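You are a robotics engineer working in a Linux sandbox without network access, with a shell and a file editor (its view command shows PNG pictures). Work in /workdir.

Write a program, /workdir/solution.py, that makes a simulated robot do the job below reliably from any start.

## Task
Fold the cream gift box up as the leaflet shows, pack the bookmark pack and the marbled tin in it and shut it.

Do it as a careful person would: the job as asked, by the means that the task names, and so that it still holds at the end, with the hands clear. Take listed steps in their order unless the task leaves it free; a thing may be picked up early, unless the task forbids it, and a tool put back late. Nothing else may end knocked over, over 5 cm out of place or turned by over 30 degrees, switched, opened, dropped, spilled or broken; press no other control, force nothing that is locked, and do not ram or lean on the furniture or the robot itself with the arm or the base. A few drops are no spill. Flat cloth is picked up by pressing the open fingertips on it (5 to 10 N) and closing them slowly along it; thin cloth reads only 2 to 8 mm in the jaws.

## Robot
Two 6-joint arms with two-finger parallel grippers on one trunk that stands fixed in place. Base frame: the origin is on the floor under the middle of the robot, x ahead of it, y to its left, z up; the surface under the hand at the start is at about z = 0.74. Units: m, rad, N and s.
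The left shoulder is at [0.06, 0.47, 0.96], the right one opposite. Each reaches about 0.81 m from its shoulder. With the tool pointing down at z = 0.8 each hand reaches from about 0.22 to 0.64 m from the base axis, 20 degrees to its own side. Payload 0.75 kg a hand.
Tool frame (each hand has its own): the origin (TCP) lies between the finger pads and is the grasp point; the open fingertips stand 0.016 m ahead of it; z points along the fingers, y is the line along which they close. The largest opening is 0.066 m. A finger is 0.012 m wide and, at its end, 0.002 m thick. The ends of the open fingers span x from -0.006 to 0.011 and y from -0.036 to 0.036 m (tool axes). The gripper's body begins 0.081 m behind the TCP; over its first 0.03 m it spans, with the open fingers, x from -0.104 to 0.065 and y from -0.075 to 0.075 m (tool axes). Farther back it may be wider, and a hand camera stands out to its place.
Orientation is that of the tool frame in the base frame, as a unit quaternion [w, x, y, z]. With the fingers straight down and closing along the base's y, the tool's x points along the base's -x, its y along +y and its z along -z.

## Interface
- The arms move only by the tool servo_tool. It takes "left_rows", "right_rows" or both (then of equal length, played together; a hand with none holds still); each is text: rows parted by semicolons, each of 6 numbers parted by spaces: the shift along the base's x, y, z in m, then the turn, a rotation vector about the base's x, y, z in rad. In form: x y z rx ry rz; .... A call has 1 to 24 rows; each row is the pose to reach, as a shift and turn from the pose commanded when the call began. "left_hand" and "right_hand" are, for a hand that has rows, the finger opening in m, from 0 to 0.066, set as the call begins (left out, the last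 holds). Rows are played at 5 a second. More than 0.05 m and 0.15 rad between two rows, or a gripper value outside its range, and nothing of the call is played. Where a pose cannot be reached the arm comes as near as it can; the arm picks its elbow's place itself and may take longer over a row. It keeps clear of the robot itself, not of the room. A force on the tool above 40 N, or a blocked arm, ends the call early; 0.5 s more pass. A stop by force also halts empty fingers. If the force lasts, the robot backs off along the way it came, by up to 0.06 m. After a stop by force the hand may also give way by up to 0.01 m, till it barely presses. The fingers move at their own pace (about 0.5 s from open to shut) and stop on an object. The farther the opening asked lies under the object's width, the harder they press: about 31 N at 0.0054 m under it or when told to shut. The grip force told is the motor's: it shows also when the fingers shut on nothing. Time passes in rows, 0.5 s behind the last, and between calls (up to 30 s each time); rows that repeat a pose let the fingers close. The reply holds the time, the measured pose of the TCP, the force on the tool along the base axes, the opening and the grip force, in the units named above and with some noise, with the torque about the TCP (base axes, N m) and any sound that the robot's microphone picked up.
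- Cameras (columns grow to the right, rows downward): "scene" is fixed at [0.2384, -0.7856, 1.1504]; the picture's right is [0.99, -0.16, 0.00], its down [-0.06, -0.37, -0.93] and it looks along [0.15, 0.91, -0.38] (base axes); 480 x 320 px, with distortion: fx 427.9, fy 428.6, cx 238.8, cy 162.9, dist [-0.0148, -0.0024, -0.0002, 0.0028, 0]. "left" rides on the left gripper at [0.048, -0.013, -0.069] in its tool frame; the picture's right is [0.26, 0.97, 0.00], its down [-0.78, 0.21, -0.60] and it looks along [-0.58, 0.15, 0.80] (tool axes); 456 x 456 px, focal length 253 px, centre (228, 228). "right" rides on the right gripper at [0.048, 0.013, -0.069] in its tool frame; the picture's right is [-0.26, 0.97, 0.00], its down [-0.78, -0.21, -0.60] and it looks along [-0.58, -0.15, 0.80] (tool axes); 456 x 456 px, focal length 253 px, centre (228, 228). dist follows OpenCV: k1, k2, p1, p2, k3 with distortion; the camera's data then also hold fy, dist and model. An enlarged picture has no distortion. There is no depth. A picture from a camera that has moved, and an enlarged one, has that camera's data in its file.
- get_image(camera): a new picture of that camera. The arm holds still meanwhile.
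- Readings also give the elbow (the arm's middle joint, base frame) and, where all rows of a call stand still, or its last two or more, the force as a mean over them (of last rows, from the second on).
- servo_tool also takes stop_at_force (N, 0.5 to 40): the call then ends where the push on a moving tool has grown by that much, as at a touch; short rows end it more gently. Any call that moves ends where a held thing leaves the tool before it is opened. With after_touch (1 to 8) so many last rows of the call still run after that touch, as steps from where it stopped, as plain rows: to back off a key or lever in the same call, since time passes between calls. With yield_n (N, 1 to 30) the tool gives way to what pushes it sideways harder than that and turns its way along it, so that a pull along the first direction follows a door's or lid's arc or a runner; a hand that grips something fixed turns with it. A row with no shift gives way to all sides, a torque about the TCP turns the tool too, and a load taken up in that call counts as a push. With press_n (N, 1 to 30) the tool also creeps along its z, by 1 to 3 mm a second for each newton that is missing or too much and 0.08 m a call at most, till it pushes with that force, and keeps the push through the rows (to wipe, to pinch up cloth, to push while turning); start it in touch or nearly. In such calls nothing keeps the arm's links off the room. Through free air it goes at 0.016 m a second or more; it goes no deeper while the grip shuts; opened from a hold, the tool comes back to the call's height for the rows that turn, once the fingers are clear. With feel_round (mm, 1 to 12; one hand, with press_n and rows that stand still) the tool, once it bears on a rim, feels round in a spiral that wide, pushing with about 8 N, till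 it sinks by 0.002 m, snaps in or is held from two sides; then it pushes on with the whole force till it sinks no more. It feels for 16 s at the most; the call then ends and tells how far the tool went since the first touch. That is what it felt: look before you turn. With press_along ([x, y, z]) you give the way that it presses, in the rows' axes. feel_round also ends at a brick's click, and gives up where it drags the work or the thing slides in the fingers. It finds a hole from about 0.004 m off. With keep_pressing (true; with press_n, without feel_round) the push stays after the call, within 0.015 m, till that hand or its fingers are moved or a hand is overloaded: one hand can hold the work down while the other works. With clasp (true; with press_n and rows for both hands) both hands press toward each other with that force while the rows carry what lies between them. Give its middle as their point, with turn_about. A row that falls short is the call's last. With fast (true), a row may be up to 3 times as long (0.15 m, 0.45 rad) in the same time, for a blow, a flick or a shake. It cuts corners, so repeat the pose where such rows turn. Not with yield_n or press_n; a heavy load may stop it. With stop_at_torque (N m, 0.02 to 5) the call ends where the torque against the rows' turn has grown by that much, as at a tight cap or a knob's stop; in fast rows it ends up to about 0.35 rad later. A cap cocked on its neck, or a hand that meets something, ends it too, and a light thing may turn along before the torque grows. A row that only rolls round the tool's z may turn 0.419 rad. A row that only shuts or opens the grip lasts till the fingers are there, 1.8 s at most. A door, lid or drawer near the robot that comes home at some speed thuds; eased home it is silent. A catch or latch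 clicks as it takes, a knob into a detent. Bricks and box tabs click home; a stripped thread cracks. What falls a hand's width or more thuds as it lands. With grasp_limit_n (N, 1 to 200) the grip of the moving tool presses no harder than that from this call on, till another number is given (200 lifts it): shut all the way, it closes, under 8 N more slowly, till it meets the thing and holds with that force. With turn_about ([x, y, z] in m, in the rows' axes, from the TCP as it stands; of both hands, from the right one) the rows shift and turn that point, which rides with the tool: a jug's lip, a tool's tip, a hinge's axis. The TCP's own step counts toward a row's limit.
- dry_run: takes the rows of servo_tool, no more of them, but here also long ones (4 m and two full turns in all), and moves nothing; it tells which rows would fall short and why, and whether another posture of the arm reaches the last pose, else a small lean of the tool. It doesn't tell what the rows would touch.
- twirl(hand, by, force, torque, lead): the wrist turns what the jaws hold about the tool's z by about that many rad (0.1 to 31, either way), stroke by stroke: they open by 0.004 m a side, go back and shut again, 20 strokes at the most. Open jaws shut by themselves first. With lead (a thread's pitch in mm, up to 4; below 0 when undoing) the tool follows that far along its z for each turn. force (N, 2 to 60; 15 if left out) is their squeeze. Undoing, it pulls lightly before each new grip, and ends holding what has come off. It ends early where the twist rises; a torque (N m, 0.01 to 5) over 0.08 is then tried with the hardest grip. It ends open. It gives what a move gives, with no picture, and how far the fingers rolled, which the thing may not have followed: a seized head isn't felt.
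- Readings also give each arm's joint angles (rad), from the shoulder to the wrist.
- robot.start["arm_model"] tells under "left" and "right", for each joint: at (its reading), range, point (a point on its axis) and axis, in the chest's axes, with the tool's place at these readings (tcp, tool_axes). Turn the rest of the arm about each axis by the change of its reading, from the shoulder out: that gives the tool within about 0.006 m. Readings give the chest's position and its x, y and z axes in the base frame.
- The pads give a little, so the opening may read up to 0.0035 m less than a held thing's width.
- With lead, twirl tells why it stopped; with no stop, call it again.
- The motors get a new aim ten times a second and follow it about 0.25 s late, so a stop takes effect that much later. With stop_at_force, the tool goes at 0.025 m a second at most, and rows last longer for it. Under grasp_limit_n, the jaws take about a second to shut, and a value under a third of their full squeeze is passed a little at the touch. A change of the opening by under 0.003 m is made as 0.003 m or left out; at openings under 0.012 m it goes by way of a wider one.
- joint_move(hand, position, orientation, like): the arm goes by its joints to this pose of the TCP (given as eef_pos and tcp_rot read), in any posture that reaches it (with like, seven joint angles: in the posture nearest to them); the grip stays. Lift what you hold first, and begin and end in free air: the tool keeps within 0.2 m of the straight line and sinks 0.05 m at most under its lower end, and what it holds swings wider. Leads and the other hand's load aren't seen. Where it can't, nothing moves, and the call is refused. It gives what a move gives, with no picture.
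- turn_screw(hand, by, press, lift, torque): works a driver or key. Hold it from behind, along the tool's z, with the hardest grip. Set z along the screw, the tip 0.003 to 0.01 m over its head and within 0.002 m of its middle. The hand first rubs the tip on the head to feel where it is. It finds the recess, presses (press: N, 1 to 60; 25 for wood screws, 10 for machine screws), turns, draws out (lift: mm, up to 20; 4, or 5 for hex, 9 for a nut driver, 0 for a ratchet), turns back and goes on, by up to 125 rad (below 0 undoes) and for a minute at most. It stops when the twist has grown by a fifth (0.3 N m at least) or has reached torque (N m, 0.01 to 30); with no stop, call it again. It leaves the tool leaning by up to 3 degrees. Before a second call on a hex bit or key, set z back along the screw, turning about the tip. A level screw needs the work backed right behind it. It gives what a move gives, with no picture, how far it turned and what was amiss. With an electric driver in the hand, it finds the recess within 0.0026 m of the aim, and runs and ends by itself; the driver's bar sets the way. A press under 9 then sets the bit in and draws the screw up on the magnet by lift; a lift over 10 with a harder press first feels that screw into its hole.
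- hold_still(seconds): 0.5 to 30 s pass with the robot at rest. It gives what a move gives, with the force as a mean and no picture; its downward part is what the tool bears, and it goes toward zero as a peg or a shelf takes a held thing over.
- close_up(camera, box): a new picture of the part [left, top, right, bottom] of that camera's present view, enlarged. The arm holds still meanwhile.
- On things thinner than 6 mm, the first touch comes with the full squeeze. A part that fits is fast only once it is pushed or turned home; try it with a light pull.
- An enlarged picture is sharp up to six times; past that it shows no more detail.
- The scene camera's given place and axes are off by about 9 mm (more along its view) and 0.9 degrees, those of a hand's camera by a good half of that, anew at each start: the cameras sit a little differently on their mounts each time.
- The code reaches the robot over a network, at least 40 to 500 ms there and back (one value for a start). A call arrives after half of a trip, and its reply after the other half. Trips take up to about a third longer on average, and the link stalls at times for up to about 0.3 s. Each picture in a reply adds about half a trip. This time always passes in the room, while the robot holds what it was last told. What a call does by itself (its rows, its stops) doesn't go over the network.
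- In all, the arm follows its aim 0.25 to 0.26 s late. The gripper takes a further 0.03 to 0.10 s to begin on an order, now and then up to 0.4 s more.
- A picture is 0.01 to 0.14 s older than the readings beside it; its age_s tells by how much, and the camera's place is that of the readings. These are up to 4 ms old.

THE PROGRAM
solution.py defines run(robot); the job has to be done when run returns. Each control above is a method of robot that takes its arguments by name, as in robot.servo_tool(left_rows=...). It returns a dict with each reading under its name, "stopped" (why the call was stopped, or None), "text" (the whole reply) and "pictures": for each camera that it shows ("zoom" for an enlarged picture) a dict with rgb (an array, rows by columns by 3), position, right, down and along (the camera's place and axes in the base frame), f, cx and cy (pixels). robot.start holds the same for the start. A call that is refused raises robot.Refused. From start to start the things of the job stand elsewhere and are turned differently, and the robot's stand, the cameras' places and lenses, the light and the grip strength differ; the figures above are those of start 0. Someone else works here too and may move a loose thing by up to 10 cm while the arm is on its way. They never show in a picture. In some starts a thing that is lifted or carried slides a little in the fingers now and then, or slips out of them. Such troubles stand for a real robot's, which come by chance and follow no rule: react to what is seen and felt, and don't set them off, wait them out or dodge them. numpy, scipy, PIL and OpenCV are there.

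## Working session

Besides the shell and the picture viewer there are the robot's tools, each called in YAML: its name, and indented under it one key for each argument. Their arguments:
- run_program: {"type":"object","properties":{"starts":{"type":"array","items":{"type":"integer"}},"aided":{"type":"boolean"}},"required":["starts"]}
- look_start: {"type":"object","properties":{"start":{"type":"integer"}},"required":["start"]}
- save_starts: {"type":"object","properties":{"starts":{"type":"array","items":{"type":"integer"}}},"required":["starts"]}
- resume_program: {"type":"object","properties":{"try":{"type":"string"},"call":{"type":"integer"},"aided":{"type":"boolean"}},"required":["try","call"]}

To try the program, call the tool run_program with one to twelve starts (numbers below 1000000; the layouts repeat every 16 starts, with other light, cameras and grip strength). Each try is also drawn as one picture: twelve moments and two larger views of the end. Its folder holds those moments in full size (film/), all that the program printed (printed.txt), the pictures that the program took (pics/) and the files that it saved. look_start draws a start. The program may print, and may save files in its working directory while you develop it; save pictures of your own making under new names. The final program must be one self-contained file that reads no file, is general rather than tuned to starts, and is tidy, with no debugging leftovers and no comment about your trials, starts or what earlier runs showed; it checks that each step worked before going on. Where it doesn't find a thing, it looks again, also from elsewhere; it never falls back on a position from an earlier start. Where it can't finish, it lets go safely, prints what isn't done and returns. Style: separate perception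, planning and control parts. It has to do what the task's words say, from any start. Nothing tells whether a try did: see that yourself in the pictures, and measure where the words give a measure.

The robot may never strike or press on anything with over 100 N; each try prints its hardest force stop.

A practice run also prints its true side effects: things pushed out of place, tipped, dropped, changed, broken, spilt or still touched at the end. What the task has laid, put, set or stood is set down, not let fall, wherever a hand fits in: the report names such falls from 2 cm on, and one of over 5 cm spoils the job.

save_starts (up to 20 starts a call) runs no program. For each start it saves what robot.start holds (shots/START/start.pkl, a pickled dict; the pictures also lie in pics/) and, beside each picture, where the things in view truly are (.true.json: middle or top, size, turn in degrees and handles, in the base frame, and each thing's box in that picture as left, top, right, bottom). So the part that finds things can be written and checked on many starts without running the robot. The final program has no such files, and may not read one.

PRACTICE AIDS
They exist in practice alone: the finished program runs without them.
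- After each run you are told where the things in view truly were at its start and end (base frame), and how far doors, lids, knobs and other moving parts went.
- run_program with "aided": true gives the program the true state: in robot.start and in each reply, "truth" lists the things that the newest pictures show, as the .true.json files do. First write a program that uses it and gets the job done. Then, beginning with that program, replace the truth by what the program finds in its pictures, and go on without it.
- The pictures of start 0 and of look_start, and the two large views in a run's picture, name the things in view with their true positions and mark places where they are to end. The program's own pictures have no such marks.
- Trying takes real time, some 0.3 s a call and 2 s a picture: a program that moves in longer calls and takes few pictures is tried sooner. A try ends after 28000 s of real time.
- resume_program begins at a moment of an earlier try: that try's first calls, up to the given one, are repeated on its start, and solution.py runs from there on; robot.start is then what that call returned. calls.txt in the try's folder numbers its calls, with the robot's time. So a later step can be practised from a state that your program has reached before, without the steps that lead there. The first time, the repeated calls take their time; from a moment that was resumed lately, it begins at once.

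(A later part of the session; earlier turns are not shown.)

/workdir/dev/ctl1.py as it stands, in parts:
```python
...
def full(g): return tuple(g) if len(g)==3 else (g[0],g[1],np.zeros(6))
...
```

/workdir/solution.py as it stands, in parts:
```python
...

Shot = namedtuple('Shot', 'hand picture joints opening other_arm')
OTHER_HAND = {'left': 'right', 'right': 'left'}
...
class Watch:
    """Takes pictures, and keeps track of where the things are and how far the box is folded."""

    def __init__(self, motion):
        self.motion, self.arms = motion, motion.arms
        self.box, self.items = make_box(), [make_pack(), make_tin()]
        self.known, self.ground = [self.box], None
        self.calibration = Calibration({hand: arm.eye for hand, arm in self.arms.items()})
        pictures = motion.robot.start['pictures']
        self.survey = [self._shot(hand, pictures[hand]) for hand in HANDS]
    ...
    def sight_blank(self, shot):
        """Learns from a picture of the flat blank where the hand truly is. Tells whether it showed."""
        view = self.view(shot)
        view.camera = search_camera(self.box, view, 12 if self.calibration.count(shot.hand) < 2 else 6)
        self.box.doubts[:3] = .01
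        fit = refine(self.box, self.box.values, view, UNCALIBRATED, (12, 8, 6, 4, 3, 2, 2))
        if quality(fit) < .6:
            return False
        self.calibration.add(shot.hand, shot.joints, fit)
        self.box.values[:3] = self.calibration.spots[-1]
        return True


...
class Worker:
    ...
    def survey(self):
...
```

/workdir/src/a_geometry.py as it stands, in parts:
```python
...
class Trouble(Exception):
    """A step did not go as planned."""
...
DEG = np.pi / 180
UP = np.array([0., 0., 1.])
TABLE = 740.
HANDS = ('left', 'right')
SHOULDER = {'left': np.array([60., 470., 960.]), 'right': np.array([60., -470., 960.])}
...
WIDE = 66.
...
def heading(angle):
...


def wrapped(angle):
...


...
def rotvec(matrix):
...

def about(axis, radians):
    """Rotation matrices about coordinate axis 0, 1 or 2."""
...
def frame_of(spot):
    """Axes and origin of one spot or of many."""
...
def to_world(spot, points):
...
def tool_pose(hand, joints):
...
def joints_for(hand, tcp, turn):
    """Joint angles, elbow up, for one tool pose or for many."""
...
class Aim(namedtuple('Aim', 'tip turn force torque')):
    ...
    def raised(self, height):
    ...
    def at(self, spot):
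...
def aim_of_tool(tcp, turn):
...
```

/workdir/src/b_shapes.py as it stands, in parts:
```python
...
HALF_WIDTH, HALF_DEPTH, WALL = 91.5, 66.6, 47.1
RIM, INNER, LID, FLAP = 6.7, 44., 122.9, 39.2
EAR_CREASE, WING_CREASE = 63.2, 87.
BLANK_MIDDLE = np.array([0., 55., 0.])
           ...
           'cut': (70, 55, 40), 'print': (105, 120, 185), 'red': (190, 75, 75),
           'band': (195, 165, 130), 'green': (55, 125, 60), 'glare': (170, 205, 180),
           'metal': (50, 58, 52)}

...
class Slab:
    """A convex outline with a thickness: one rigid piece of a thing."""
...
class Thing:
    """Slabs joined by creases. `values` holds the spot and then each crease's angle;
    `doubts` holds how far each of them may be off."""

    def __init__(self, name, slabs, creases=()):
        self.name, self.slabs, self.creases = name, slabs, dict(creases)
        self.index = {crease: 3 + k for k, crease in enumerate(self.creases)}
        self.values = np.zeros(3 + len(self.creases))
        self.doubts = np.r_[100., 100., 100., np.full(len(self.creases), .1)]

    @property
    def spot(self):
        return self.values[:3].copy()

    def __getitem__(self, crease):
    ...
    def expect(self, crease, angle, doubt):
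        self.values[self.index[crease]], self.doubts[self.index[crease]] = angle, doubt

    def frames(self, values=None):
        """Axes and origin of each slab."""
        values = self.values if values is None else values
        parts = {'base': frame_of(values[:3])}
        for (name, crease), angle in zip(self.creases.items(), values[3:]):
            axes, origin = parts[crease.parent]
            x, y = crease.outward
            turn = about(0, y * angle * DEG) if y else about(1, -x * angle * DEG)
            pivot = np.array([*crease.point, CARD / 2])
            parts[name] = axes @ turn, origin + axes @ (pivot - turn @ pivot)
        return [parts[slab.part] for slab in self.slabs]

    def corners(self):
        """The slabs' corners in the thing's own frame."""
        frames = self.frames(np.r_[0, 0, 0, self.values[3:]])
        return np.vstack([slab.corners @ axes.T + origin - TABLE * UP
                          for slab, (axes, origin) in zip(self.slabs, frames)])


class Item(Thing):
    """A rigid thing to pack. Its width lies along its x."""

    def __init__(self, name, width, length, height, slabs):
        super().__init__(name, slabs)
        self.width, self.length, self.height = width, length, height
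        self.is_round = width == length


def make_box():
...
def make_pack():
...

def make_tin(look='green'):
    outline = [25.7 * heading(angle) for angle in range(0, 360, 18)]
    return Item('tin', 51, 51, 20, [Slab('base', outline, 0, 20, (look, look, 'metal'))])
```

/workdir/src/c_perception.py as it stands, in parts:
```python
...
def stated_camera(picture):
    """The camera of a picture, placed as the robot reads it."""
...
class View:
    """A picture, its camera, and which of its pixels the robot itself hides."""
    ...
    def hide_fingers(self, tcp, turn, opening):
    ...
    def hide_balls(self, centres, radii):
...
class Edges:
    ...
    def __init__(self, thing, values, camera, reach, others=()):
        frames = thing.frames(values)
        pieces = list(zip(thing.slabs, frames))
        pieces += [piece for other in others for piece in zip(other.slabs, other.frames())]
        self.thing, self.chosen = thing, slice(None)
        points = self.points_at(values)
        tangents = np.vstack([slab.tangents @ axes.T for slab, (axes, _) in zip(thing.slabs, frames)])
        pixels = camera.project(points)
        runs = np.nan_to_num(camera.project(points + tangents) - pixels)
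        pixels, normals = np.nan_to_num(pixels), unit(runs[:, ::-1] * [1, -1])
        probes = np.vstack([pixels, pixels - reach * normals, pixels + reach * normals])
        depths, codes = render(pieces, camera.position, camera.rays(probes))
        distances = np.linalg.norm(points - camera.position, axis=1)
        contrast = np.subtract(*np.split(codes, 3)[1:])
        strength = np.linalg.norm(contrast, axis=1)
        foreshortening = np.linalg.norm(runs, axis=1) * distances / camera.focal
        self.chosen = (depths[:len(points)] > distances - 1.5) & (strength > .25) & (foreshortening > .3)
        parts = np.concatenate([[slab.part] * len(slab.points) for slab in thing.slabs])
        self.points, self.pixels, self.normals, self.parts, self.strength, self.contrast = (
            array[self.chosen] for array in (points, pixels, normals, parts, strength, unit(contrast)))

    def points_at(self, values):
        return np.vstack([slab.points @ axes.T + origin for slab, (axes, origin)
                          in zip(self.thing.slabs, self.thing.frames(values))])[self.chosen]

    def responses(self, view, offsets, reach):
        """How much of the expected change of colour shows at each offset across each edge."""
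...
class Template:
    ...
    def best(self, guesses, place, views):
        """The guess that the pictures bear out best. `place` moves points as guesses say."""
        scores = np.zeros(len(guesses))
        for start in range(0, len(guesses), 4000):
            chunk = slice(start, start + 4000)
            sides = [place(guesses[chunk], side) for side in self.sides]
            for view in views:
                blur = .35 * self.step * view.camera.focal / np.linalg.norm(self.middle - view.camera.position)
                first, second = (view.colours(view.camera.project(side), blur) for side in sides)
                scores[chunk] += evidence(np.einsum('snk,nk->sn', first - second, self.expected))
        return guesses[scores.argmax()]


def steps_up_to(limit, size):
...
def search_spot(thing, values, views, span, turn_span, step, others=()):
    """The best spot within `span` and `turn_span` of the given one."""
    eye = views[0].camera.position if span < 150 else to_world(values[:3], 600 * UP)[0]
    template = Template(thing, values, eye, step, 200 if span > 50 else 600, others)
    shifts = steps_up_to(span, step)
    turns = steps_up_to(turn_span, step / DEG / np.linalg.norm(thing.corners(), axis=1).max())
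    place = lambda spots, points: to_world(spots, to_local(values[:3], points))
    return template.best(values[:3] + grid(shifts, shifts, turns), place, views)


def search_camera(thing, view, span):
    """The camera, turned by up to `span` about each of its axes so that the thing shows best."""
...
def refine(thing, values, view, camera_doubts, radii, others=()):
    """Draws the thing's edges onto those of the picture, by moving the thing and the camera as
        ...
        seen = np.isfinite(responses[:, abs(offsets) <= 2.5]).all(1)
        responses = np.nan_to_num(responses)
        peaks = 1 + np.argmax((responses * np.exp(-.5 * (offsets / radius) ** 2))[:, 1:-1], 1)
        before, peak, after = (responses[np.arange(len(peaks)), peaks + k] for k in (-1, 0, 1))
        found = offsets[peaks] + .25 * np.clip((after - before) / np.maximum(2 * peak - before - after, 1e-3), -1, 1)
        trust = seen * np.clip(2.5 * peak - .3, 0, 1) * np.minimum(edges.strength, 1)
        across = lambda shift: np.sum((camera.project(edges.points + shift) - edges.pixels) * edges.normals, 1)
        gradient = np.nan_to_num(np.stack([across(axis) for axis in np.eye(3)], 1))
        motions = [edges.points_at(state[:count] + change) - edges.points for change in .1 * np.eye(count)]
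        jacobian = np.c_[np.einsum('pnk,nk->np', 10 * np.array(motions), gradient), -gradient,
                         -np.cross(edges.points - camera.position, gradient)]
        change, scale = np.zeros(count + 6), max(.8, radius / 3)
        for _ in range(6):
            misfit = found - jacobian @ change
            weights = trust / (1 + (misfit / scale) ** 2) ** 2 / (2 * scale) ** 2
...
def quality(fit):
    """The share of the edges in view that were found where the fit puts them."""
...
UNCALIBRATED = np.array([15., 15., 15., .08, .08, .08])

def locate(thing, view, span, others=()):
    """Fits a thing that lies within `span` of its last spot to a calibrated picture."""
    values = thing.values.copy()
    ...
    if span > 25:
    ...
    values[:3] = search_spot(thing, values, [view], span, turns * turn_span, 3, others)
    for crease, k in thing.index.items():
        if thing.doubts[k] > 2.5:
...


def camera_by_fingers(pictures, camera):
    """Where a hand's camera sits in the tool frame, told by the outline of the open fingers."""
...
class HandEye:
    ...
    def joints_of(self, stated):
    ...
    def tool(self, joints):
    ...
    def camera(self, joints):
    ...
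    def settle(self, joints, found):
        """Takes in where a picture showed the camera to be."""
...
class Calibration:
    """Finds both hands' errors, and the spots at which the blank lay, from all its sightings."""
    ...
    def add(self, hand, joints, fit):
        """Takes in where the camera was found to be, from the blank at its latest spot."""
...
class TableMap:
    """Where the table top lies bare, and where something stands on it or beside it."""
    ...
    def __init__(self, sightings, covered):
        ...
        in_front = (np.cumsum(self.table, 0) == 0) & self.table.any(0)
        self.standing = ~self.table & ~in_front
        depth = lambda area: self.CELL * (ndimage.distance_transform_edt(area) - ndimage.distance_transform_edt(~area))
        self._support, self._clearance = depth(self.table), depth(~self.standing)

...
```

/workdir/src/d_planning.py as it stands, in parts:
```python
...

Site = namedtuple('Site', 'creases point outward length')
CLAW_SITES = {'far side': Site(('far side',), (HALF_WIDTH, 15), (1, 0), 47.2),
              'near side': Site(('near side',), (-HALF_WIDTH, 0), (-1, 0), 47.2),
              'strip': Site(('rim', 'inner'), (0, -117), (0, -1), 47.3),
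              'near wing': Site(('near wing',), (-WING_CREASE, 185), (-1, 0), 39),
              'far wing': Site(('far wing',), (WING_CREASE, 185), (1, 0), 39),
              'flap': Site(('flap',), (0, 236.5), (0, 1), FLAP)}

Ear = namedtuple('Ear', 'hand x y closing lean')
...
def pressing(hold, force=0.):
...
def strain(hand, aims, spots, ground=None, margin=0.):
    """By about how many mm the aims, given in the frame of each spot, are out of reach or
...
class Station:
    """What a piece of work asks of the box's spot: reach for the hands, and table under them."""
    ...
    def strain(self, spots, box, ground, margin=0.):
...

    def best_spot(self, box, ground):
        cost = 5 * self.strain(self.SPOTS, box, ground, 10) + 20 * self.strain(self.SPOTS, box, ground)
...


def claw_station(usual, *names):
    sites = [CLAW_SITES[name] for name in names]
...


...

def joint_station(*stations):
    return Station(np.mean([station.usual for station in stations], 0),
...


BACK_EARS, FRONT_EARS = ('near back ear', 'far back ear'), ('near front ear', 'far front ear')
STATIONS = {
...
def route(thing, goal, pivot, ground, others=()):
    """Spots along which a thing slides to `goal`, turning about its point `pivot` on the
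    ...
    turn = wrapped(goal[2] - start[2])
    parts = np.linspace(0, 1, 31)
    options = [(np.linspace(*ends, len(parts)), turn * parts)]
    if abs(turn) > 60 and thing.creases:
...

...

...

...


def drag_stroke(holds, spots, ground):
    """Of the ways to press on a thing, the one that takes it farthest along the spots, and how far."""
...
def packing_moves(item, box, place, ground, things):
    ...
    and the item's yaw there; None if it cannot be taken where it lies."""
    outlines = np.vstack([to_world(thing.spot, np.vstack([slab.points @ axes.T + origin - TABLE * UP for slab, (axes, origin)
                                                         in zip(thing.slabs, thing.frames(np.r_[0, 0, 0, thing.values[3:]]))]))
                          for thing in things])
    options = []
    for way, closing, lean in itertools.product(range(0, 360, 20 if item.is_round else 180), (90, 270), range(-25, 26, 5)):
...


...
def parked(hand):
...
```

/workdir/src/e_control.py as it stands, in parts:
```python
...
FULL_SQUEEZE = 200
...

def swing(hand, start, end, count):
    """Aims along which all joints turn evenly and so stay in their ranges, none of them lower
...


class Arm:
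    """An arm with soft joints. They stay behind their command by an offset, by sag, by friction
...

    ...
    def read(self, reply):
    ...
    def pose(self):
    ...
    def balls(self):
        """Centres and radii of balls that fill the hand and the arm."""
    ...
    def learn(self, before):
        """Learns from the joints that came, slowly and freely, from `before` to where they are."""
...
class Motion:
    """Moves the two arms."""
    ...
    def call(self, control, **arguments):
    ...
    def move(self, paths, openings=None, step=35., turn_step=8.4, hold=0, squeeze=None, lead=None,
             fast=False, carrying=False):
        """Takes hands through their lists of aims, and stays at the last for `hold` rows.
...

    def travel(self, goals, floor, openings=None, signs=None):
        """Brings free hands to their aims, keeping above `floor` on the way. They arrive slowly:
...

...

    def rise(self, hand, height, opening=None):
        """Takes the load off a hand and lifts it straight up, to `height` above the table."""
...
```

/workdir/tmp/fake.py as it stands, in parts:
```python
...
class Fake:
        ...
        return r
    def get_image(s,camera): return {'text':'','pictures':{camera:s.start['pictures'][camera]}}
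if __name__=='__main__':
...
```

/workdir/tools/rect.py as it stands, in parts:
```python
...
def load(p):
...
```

```bash
cd /workdir; python3 - <<'EOF'
import re
def sub(path, old, new, count=1):
    s=open(path).read(); assert old in s, (path, old[:60]); open(path,'w').write(s.replace(old,new,count))
b='src/b_shapes.py'
sub(b,"""           'band': (195, 165, 130), 'green': (55, 125, 60), 'glare': (170, 205, 180),
           'metal': (50, 58, 52)}""","""           'band': (195, 165, 130), 'green': (90, 150, 80)}""")
sub(b,"""def make_tin(look='green'):
    outline = [25.7 * heading(angle) for angle in range(0, 360, 18)]
    return Item('tin', 51, 51, 20, [Slab('base', outline, 0, 20, (look, look, 'metal'))])
""","""def make_tin():
    green_top = [23 * heading(angle) for angle in range(0, 360, 10)]
    return Item('tin', 51, 51, 20, [Slab('base', green_top, 19.9, 20, ('green',) * 3)])
""")
sub(b,"""    `doubts` holds how far each of them may be off.\"\"\"

    def __init__(self, name, slabs, creases=()):
        self.name, self.slabs, self.creases = name, slabs, dict(creases)
""","""    `doubts` holds how far each of them may be off. It lies `level` above the table.\"\"\"

    def __init__(self, name, slabs, creases=()):
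        self.name, self.slabs, self.creases, self.level = name, slabs, dict(creases), 0.
""")
sub(b,"""        self.values[self.index[crease]], self.doubts[self.index[crease]] = angle, doubt
""","""        self.values[self.index[crease]], self.doubts[self.index[crease]] = angle, doubt

    def expect_between(self, crease, least, most):
        self.expect(crease, (least + most) / 2, (most - least) / 4)

    def unsettle(self, creases, doubt):
        for crease in creases:
            self.expect(crease, self[crease], max(doubt, self.doubts[self.index[crease]]))

    def is_sure_of(self, crease):
        return self.doubts[self.index[crease]] < 4
""")
sub(b,"""        parts = {'base': frame_of(values[:3])}
""","""        axes, origin = frame_of(values[:3])
        parts = {'base': (axes, origin + self.level * UP)}
""")
sub(b,"""        return np.vstack([slab.corners @ axes.T + origin - TABLE * UP
                          for slab, (axes, origin) in zip(self.slabs, frames)])
""","""        return np.vstack([slab.corners @ axes.T + origin - TABLE * UP
                          for slab, (axes, origin) in zip(self.slabs, frames)])

    def edge_points(self, values=None):
        return np.vstack([slab.points @ axes.T + origin for slab, (axes, origin) in zip(self.slabs, self.frames(values))])

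    @property
    def radius(self):
        return np.linalg.norm(self.corners(), axis=1).max()
""")
sub(b,"""        self.is_round = width == length
""","""        self.is_round = width == length
        self.turn_limit = 0 if self.is_round else 90
""")
sub(b,"""It lies `level` above the table.\"\"\"

""","""It lies `level` above the table.\"\"\"

    turn_limit = 180  # beyond which a turn looks like a smaller one

""")
c='src/c_perception.py'
sub(c,"""        self.thing, self.chosen = thing, slice(None)
        points = self.points_at(values)
""","""        points = thing.edge_points(values)
""")
sub(c,"""
    def points_at(self, values):
        return np.vstack([slab.points @ axes.T + origin for slab, (axes, origin)
                          in zip(self.thing.slabs, self.thing.frames(values))])[self.chosen]
""","")
sub(c,"motions = [edges.points_at(state[:count] + change) - edges.points for change in .1 * np.eye(count)]",
      "motions = [thing.edge_points(state[:count] + change)[edges.chosen] - edges.points for change in .1 * np.eye(count)]")
sub(c,"turns = steps_up_to(turn_span, step / DEG / np.linalg.norm(thing.corners(), axis=1).max())",
      "turns = steps_up_to(min(turn_span, thing.turn_limit), step / DEG / thing.radius)")
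s=open(c).read(); i=s.index('def locate('); j=s.index('    for crease, k in thing.index.items():',i)
s=s[:i]+'''def locate(thing, view, span, turn_span, others=()):
    """Fits a thing that lies within `span` and `turn_span` of its last spot to a calibrated picture."""
    values = thing.values.copy()
    for step in [step for step in (18, 9) if span > 8 * step] + [3]:
        values[:3] = search_spot(thing, values, [view], span, turn_span, step, others)
        span, turn_span = 1.3 * step, 1.3 * step / DEG / thing.radius
'''+s[j:]
open(c,'w').write(s)
sub(c,"""        self.standing = ~self.table & ~in_front
""","""        patches, _ = ndimage.label(~self.table & ~in_front)
        self.standing = np.isin(patches, patches[-1][patches[-1] > 0])
""")
d='src/d_planning.py'
sub(d,"""    outlines = np.vstack([to_world(thing.spot, np.vstack([slab.points @ axes.T + origin - TABLE * UP for slab, (axes, origin)
                                                         in zip(thing.slabs, thing.frames(np.r_[0, 0, 0, thing.values[3:]]))]))
                          for thing in things])
""","""    outlines = np.vstack([thing.edge_points() for thing in things])
""")
s=open(d).read(); i=s.index('    def best_spot(self'); j=s.index('def claw_station')
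s=s[:i]+'''    def costs(self, box, ground):
        return 5 * self.strain(self.SPOTS, box, ground, 10) + 20 * self.strain(self.SPOTS, box, ground)


def best_spot(stations, box, ground):
    """A spot that suits the first of the stations, and as many of the next ones as can be."""
    spots, first = Station.SPOTS, stations[0]
    costs = first.costs(box, ground) + np.linalg.norm(spots[:, :2] - first.usual, axis=1) + 3 * abs(spots[:, 2])
    later = np.zeros(len(spots))
    for station in stations[1:]:
        later = np.maximum(later, np.minimum(station.costs(box, ground), 80))
        costs += later
    return spots[costs.argmin()]


'''+s[j:]
i=s.index('def joint_station'); j=s.index('BACK_EARS, FRONT_EARS')
s=s[:i]+s[j:]
open(d,'w').write(s)
sub(d,"""    parts = np.linspace(0, 1, 31)
""","""    parts = np.linspace(0, 1, 2 + int(max(np.linalg.norm(ends[1] - ends[0]) / 15, abs(turn) / 3.5)))
""")
sub(d,"""Site = namedtuple('Site', 'creases point outward length')
CLAW_SITES = {'far side': Site(('far side',), (HALF_WIDTH, 15), (1, 0), 47.2),
              'near side': Site(('near side',), (-HALF_WIDTH, 0), (-1, 0), 47.2),
              'strip': Site(('rim', 'inner'), (0, -117), (0, -1), 47.3),
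              'near wing': Site(('near wing',), (-WING_CREASE, 185), (-1, 0), 39),
              'far wing': Site(('far wing',), (WING_CREASE, 185), (1, 0), 39),
              'flap': Site(('flap',), (0, 236.5), (0, 1), FLAP)}
""","""# One go at folding up a panel that stands at less than `below`: how far the hand rolls, how far
# from the crease its standing finger may be, how far it closes, and for how many seconds it then
# pinches the panel far over so that the fold sets.
Claw = namedtuple('Claw', 'below roll inset closing pinch')
SIDE_CLAWS = (Claw(8, 32, 24, 0, 0), Claw(25, 42, 24, 0, 0), Claw(80, 46, 24, 0, 4))
WING_CLAWS = (Claw(12, 38, 24, 0, 0), Claw(89, 46, 33, 0, 2))
FLAP_CLAWS = (Claw(12, 38, 24, 0, 0), Claw(42, 46, 24, 35, 0))
STRIP_CLAWS = (Claw(4, 32, 24, 0, 0), Claw(7, 42, 24, 0, 0))

Site = namedtuple('Site', 'creases point outward length claws')
CLAW_SITES = {'far side': Site(('far side',), (HALF_WIDTH, 15), (1, 0), 47.2, SIDE_CLAWS),
              'near side': Site(('near side',), (-HALF_WIDTH, 0), (-1, 0), 47.2, SIDE_CLAWS),
              'strip': Site(('rim', 'inner'), (0, -117), (0, -1), 47.3, STRIP_CLAWS),
              'near wing': Site(('near wing',), (-WING_CREASE, 185), (-1, 0), 39, WING_CLAWS),
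              'far wing': Site(('far wing',), (WING_CREASE, 185), (1, 0), 39, WING_CLAWS),
              'flap': Site(('flap',), (0, 236.5), (0, 1), FLAP, FLAP_CLAWS)}
""")
EOF
cat > src/f_watch.py <<'EOF'
# ======================================================================================
# Keeping track of the things
# ======================================================================================

Shot = namedtuple('Shot', 'hand picture joints opening other_arm')
OTHER_HAND = {'left': 'right', 'right': 'left'}

# How far off, and by how much turned, a thing is searched for.
NEAR, MOVED, LOST = (15, 6), (130, 45), (200, 180)
# How far the spot of a thing may be off.
AT_REST, TOUCHED = np.array([3., 3., 1.]), np.array([8., 8., 3.])


class Watch:
    """Takes pictures, and keeps track of where the things are and how far the box is folded."""

    def __init__(self, motion):
        self.motion, self.arms = motion, motion.arms
        self.box, self.items = make_box(), [make_pack(), make_tin()]
        self.known, self.ground = [self.box], None
        self.calibration = Calibration({hand: arm.eye for hand, arm in self.arms.items()})
        pictures = motion.robot.start['pictures']
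        self.survey = [self._shot(hand, pictures[hand]) for hand in HANDS]

    def _shot(self, hand, picture):
        arm = self.arms[hand]
        return Shot(hand, picture, arm.eye.joints_of(stated_camera(picture)), arm.opening,
                    self.arms[OTHER_HAND[hand]].balls())

    def shoot(self, hand):
        return self._shot(hand, self.motion.call('get_image', camera=hand)['pictures'][hand])

    def view(self, shot):
        eye = self.arms[shot.hand].eye
        view = View(shot.picture, eye.camera(shot.joints))
        view.hide_fingers(*eye.tool(shot.joints), shot.opening)
        view.hide_balls(*shot.other_arm)
        return view

    def others(self, thing):
        return [other for other in self.known if other is not thing]

    def search_blank(self):
        """Finds the blank roughly, anywhere in the scene or the latest pictures of the survey."""
        picture = self.motion.call('get_image', camera='scene')['pictures']['scene']
        views = [View(picture, stated_camera(picture))] + [self.view(shot) for shot in self.survey[-4:]]
        for arm in self.arms.values():
            views[0].hide_balls(*arm.balls())
        self.box.values[:3] = search_spot(self.box, np.r_[440, 100, 0, self.box.values[3:]], views, 270, 180, 18)

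    def sight_blank(self, shot):
        """Learns from a picture of the flat blank where the hand truly is. Tells whether it showed."""
        eye = self.arms[shot.hand].eye
        self.survey.append(shot)
        eye.camera_place = camera_by_fingers([s.picture for s in self.survey if s.hand == shot.hand], eye.mount)
        view = self.view(shot)
        view.camera = search_camera(self.box, view, 12 if self.calibration.count(shot.hand) < 2 else 6)
        self.box.doubts[:3] = .01
        fit = refine(self.box, self.box.values, view, UNCALIBRATED, (12, 8, 6, 4, 3, 2, 2))
        self.box.doubts[:3] = AT_REST
        if quality(fit) < .6:
            return False
        self.calibration.add(shot.hand, shot.joints, fit)
        self.box.values[:3], eye.bias = self.calibration.spots[-1], np.zeros(3)
        return True

    def search_item(self, item, shots):
        """Finds an item anywhere in some pictures. Tells whether it showed."""
        views, others = [self.view(shot) for shot in shots], self.others(item)
        item.level, item.doubts[:] = 0., 100
        item.values[:] = search_spot(item, np.array([440., -60., 0.]), views, 330, 180, 9, others)
        best = max((locate(item, view, 20, 20, others) for view in views), key=quality)
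        return self._adopt(item, best)

    def map_table(self):
        self.ground = TableMap([(self.view(shot), self.known) for shot in self.survey], self.known)

    def look(self, hand, thing, searches=(NEAR,), load=None):
        """Fits a thing to a new picture, searching as widely as need be. Tells whether it showed.
        `load` is an item in the hand."""
        shot = self.shoot(hand)
        view = self.view(shot)
        if load:
            view.hide_balls(load.edge_points(), np.full(len(load.edge_points()), 24))
        doubts = thing.doubts.copy()
        for span, turn_span in searches:
            thing.doubts[:3] = doubts[:3] if (span, turn_span) == NEAR else 100
            fit = locate(thing, view, span, turn_span * (1 if thing.creases else 3), self.others(thing))
            if self._adopt(thing, fit):
                self.arms[hand].eye.settle(shot.joints, fit.camera)
                return True
        thing.doubts = doubts
        return False

    def _adopt(self, thing, fit):
        if quality(fit) < .55:
            return False
        thing.values = fit.values
        thing.doubts = np.maximum(fit.doubts, np.r_[AT_REST, np.where(fit.values[3:] > 3, 2, .5)])
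        if thing not in self.known:
            self.known.append(thing)
        return True


EOF
cat > src/g_skills.py <<'EOF'
# ======================================================================================
# Skills
# ======================================================================================

# Which way each joint turns as a hand arrives at its viewpoints, so that its friction shows.
ARRIVALS = np.array([(1, 1, 1, 1, 1, 1), (-1, -1, -1, -1, -1, -1), (1, -1, 1, -1, 1, -1), (-1, 1, -1, 1, -1, 1)])
HOVER = 70.


class Worker:
    """Gets the hands about, looks at things, and slides them over the table."""

    def __init__(self, robot):
        self.motion = Motion(robot)
        self.watch = Watch(self.motion)
        self.arms, self.box = self.motion.arms, self.watch.box

    @property
    def floor(self):
        """The height above which a hand is clear of all the things."""
        return TABLE + max(self.box.corners()[:, 2].max() + 22, 60)

    def travel(self, hand, goal, opening=WIDE):
        self.motion.travel(hand, goal, self.floor, opening)

    def trace(self, hand, aims, opening=None, thing=None, **settings):
        """Moves a hand through aims that are given in the frame of the box, or of `thing`."""
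        thing = thing or self.box
        thing.doubts[:3] = np.maximum(thing.doubts[:3], TOUCHED)
        self.motion.move({hand: [goal.at(thing.spot) for goal in aims]}, {hand: opening}, **settings)

    def park(self, hand):
        if np.linalg.norm(self.arms[hand].goal.tip - parked(hand).tip) > 5:
            self.travel(hand, parked(hand))

    def viewpoints(self, hand, target, distances, count, near=None):
        return viewpoints(hand, target, distances, count, self.floor, self.watch.ground,
                          self.arms[OTHER_HAND[hand]].balls(), near)

    def calibrate(self, hand, count):
        """Looks at the flat blank from several sides. Tells how many of the pictures showed it."""
        self.park(OTHER_HAND[hand])
        sightings = 0
        goals = self.viewpoints(hand, to_world(self.box.spot, BLANK_MIDDLE)[0], (340, 260, 480), count)
        for goal, signs in zip(goals, itertools.cycle(ARRIVALS)):
            self.motion.travel(hand, goal, self.floor + 50, WIDE, signs)
            sightings += self.watch.sight_blank(self.watch.shoot(hand))
        return sightings

    def scan(self, hand, places=((300, 220), (520, 220))):
        """Pictures of places on the table, to a hand's own side."""
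        side, shots = np.sign(SHOULDER[hand][1]), []
        self.park(OTHER_HAND[hand])
        for x, y in places:
            goal, = self.viewpoints(hand, np.array([x, side * y, TABLE]), (380, 450), 1)
            self.travel(hand, goal)
            shots.append(self.watch.shoot(hand))
        return shots

    def inspect(self, hand, thing, target=(0, 0, 0), creases=()):
        """Finds a thing from a distance, from as many viewpoints as it takes to see it and to
        make out the angles of `creases`."""
        goals = self.viewpoints(hand, to_world(thing.spot, target)[0], (280, 340, 420), 4, self.arms[hand].goal)
        for k, goal in enumerate(goals):
            self.travel(hand, goal)
            searches = (NEAR, MOVED, LOST) if k and thing.creases else (NEAR, MOVED)
            if self.watch.look(hand, thing, searches) and all(map(thing.is_sure_of, creases)):
                return
        raise Trouble('the %s cannot be made out' % thing.name)

    def approach(self, hand, hover, opening=WIDE, thing=None, creases=()):
        """Brings a hand to an aim over the box, or over `thing`, and looks how that lies."""
        thing = thing or self.box
        goal = hover.at(thing.spot)
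        self.travel(hand, goal, opening)
        seen = self.watch.look(hand, thing) and all(map(thing.is_sure_of, creases))
        if not seen:
            self.inspect(hand, thing, hover.tip * [.7, .7, 0], creases)
        if np.linalg.norm(hover.at(thing.spot).tip - goal.tip) > 25:
            raise Trouble('the %s has moved' % thing.name)
        if not seen:
            self.travel(hand, hover.at(thing.spot), opening)

    def hold_down(self, hold, force=12.):
        self.travel(hold.hand, pressing(hold).raised(12).at(self.box.spot), hold.opening)
        self.trace(hold.hand, [pressing(hold).raised(5), pressing(hold), pressing(hold, force / 2), pressing(hold, force)])

    def let_go(self, hand):
        self.motion.rise(hand, self.floor - TABLE)

    def slide(self, thing, goal, holds, pivot, tolerance):
        """Presses on a thing and slides it, stroke by stroke, to the spot `goal`."""
        for _ in range(8):
            spots = route(thing, goal, pivot, self.watch.ground, self.watch.others(thing))
            if np.abs(to_world(spots[0], thing.corners()) - to_world(spots[-1], thing.corners())).max() < tolerance:
                return
            hold, count = drag_stroke(holds, spots, self.watch.ground)
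            if count < 2:
                raise Trouble('no hand can slide the %s' % thing.name)
            self.park(OTHER_HAND[hold.hand])
            self.approach(hold.hand, pressing(hold).raised(HOVER), hold.opening, thing)
            self._stroke(thing, hold, spots[1:count])
            if not self.watch.look(hold.hand, thing):
                self.inspect(hold.hand, thing, pivot)
        raise Trouble('the %s does not slide' % thing.name)

    def _stroke(self, thing, hold, spots, force=6.):
        hand, arm = hold.hand, self.arms[hold.hand]
        self.trace(hand, [pressing(hold).raised(7), pressing(hold), pressing(hold, force)], thing=thing, step=25)
        before = arm.pose
        self.motion.move({hand: [pressing(hold, force).at(spot) for spot in spots]}, step=16, turn_step=4)
        turned = rotvec(arm.pose.turn @ before.turn.T)[2] * (thing.turn_limit > 0)
        thing.values[:2] = (arm.pose.tip + about(2, turned) @ (thing.spot * [1, 1, 0] - before.tip))[:2]
        thing.values[2] = wrapped(thing.values[2] + turned / DEG)
        arm.goal = arm.pose._replace(tip=np.r_[arm.pose.tip[:2], arm.goal.tip[2]])
        self.motion.rise(hand, hold.point[2] + HOVER + 30)


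EOF
python3 - <<'EOF'
s=open('/workdir/src/e_control.py').read()
i=s.index('    def travel(self'); j=s.index('    def rise(self')
s=s[:i]+'''    def travel(self, hand, goal, floor, opening, signs=None):
        """Brings a free hand to its aim, keeping above `floor` on the way. It arrives slowly:
        from above, or with the joints turning as `signs` says."""
        arm, end = self.arms[hand], goal.raised(22)
        if signs is not None:
            end = aim_of_tool(*tool_pose(hand, joints_for(hand, goal.tcp, goal.turn) - .035 * signs))
        start, over = (pose.raised(max(0, floor - pose.tip[2])) for pose in (arm.goal, end))
        path = [start] + swing(hand, start, over, .3)
        if end.tip[2] < floor:
            path += [over, end]
        self.move({hand: path}, {hand: opening}, step=75, turn_step=25, squeeze=FULL_SQUEEZE, fast=True)
        before = arm.joints
        self.move({hand: [goal]}, step=8, turn_step=1.5)
        if np.allclose(arm.goal.tip, goal.tip):
            arm.learn(before)

'''+s[j:]
i=s.index('def swing('); j=s.index('class Arm:')
s=s[:i]+'''def swing(hand, start, end, pace):
    """Aims along which all joints turn evenly, by up to `pace` each time, and so stay in their
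    ranges. None of them is lower than the straight line."""
    ends = [joints_for(hand, goal.tcp, goal.turn) for goal in (start, end)]
    count = 2 + int(max(np.linalg.norm(end.tip - start.tip) / 200, abs(ends[1] - ends[0]).max(),
                        1.5 * np.linalg.norm(end.turn[:, 2] - start.turn[:, 2])) / pace)
    aims = [aim_of_tool(*tool_pose(hand, joints)) for joints in np.linspace(*ends, count)]
    heights = np.linspace(start.tip[2], end.tip[2], count)
    return [goal.raised(max(0, height - goal.tip[2])) for goal, height in zip(aims, heights)][1:-1] + [end]


'''+s[j:]
open('/workdir/src/e_control.py','w').write(s)
EOF
```

```text
(no output)
```

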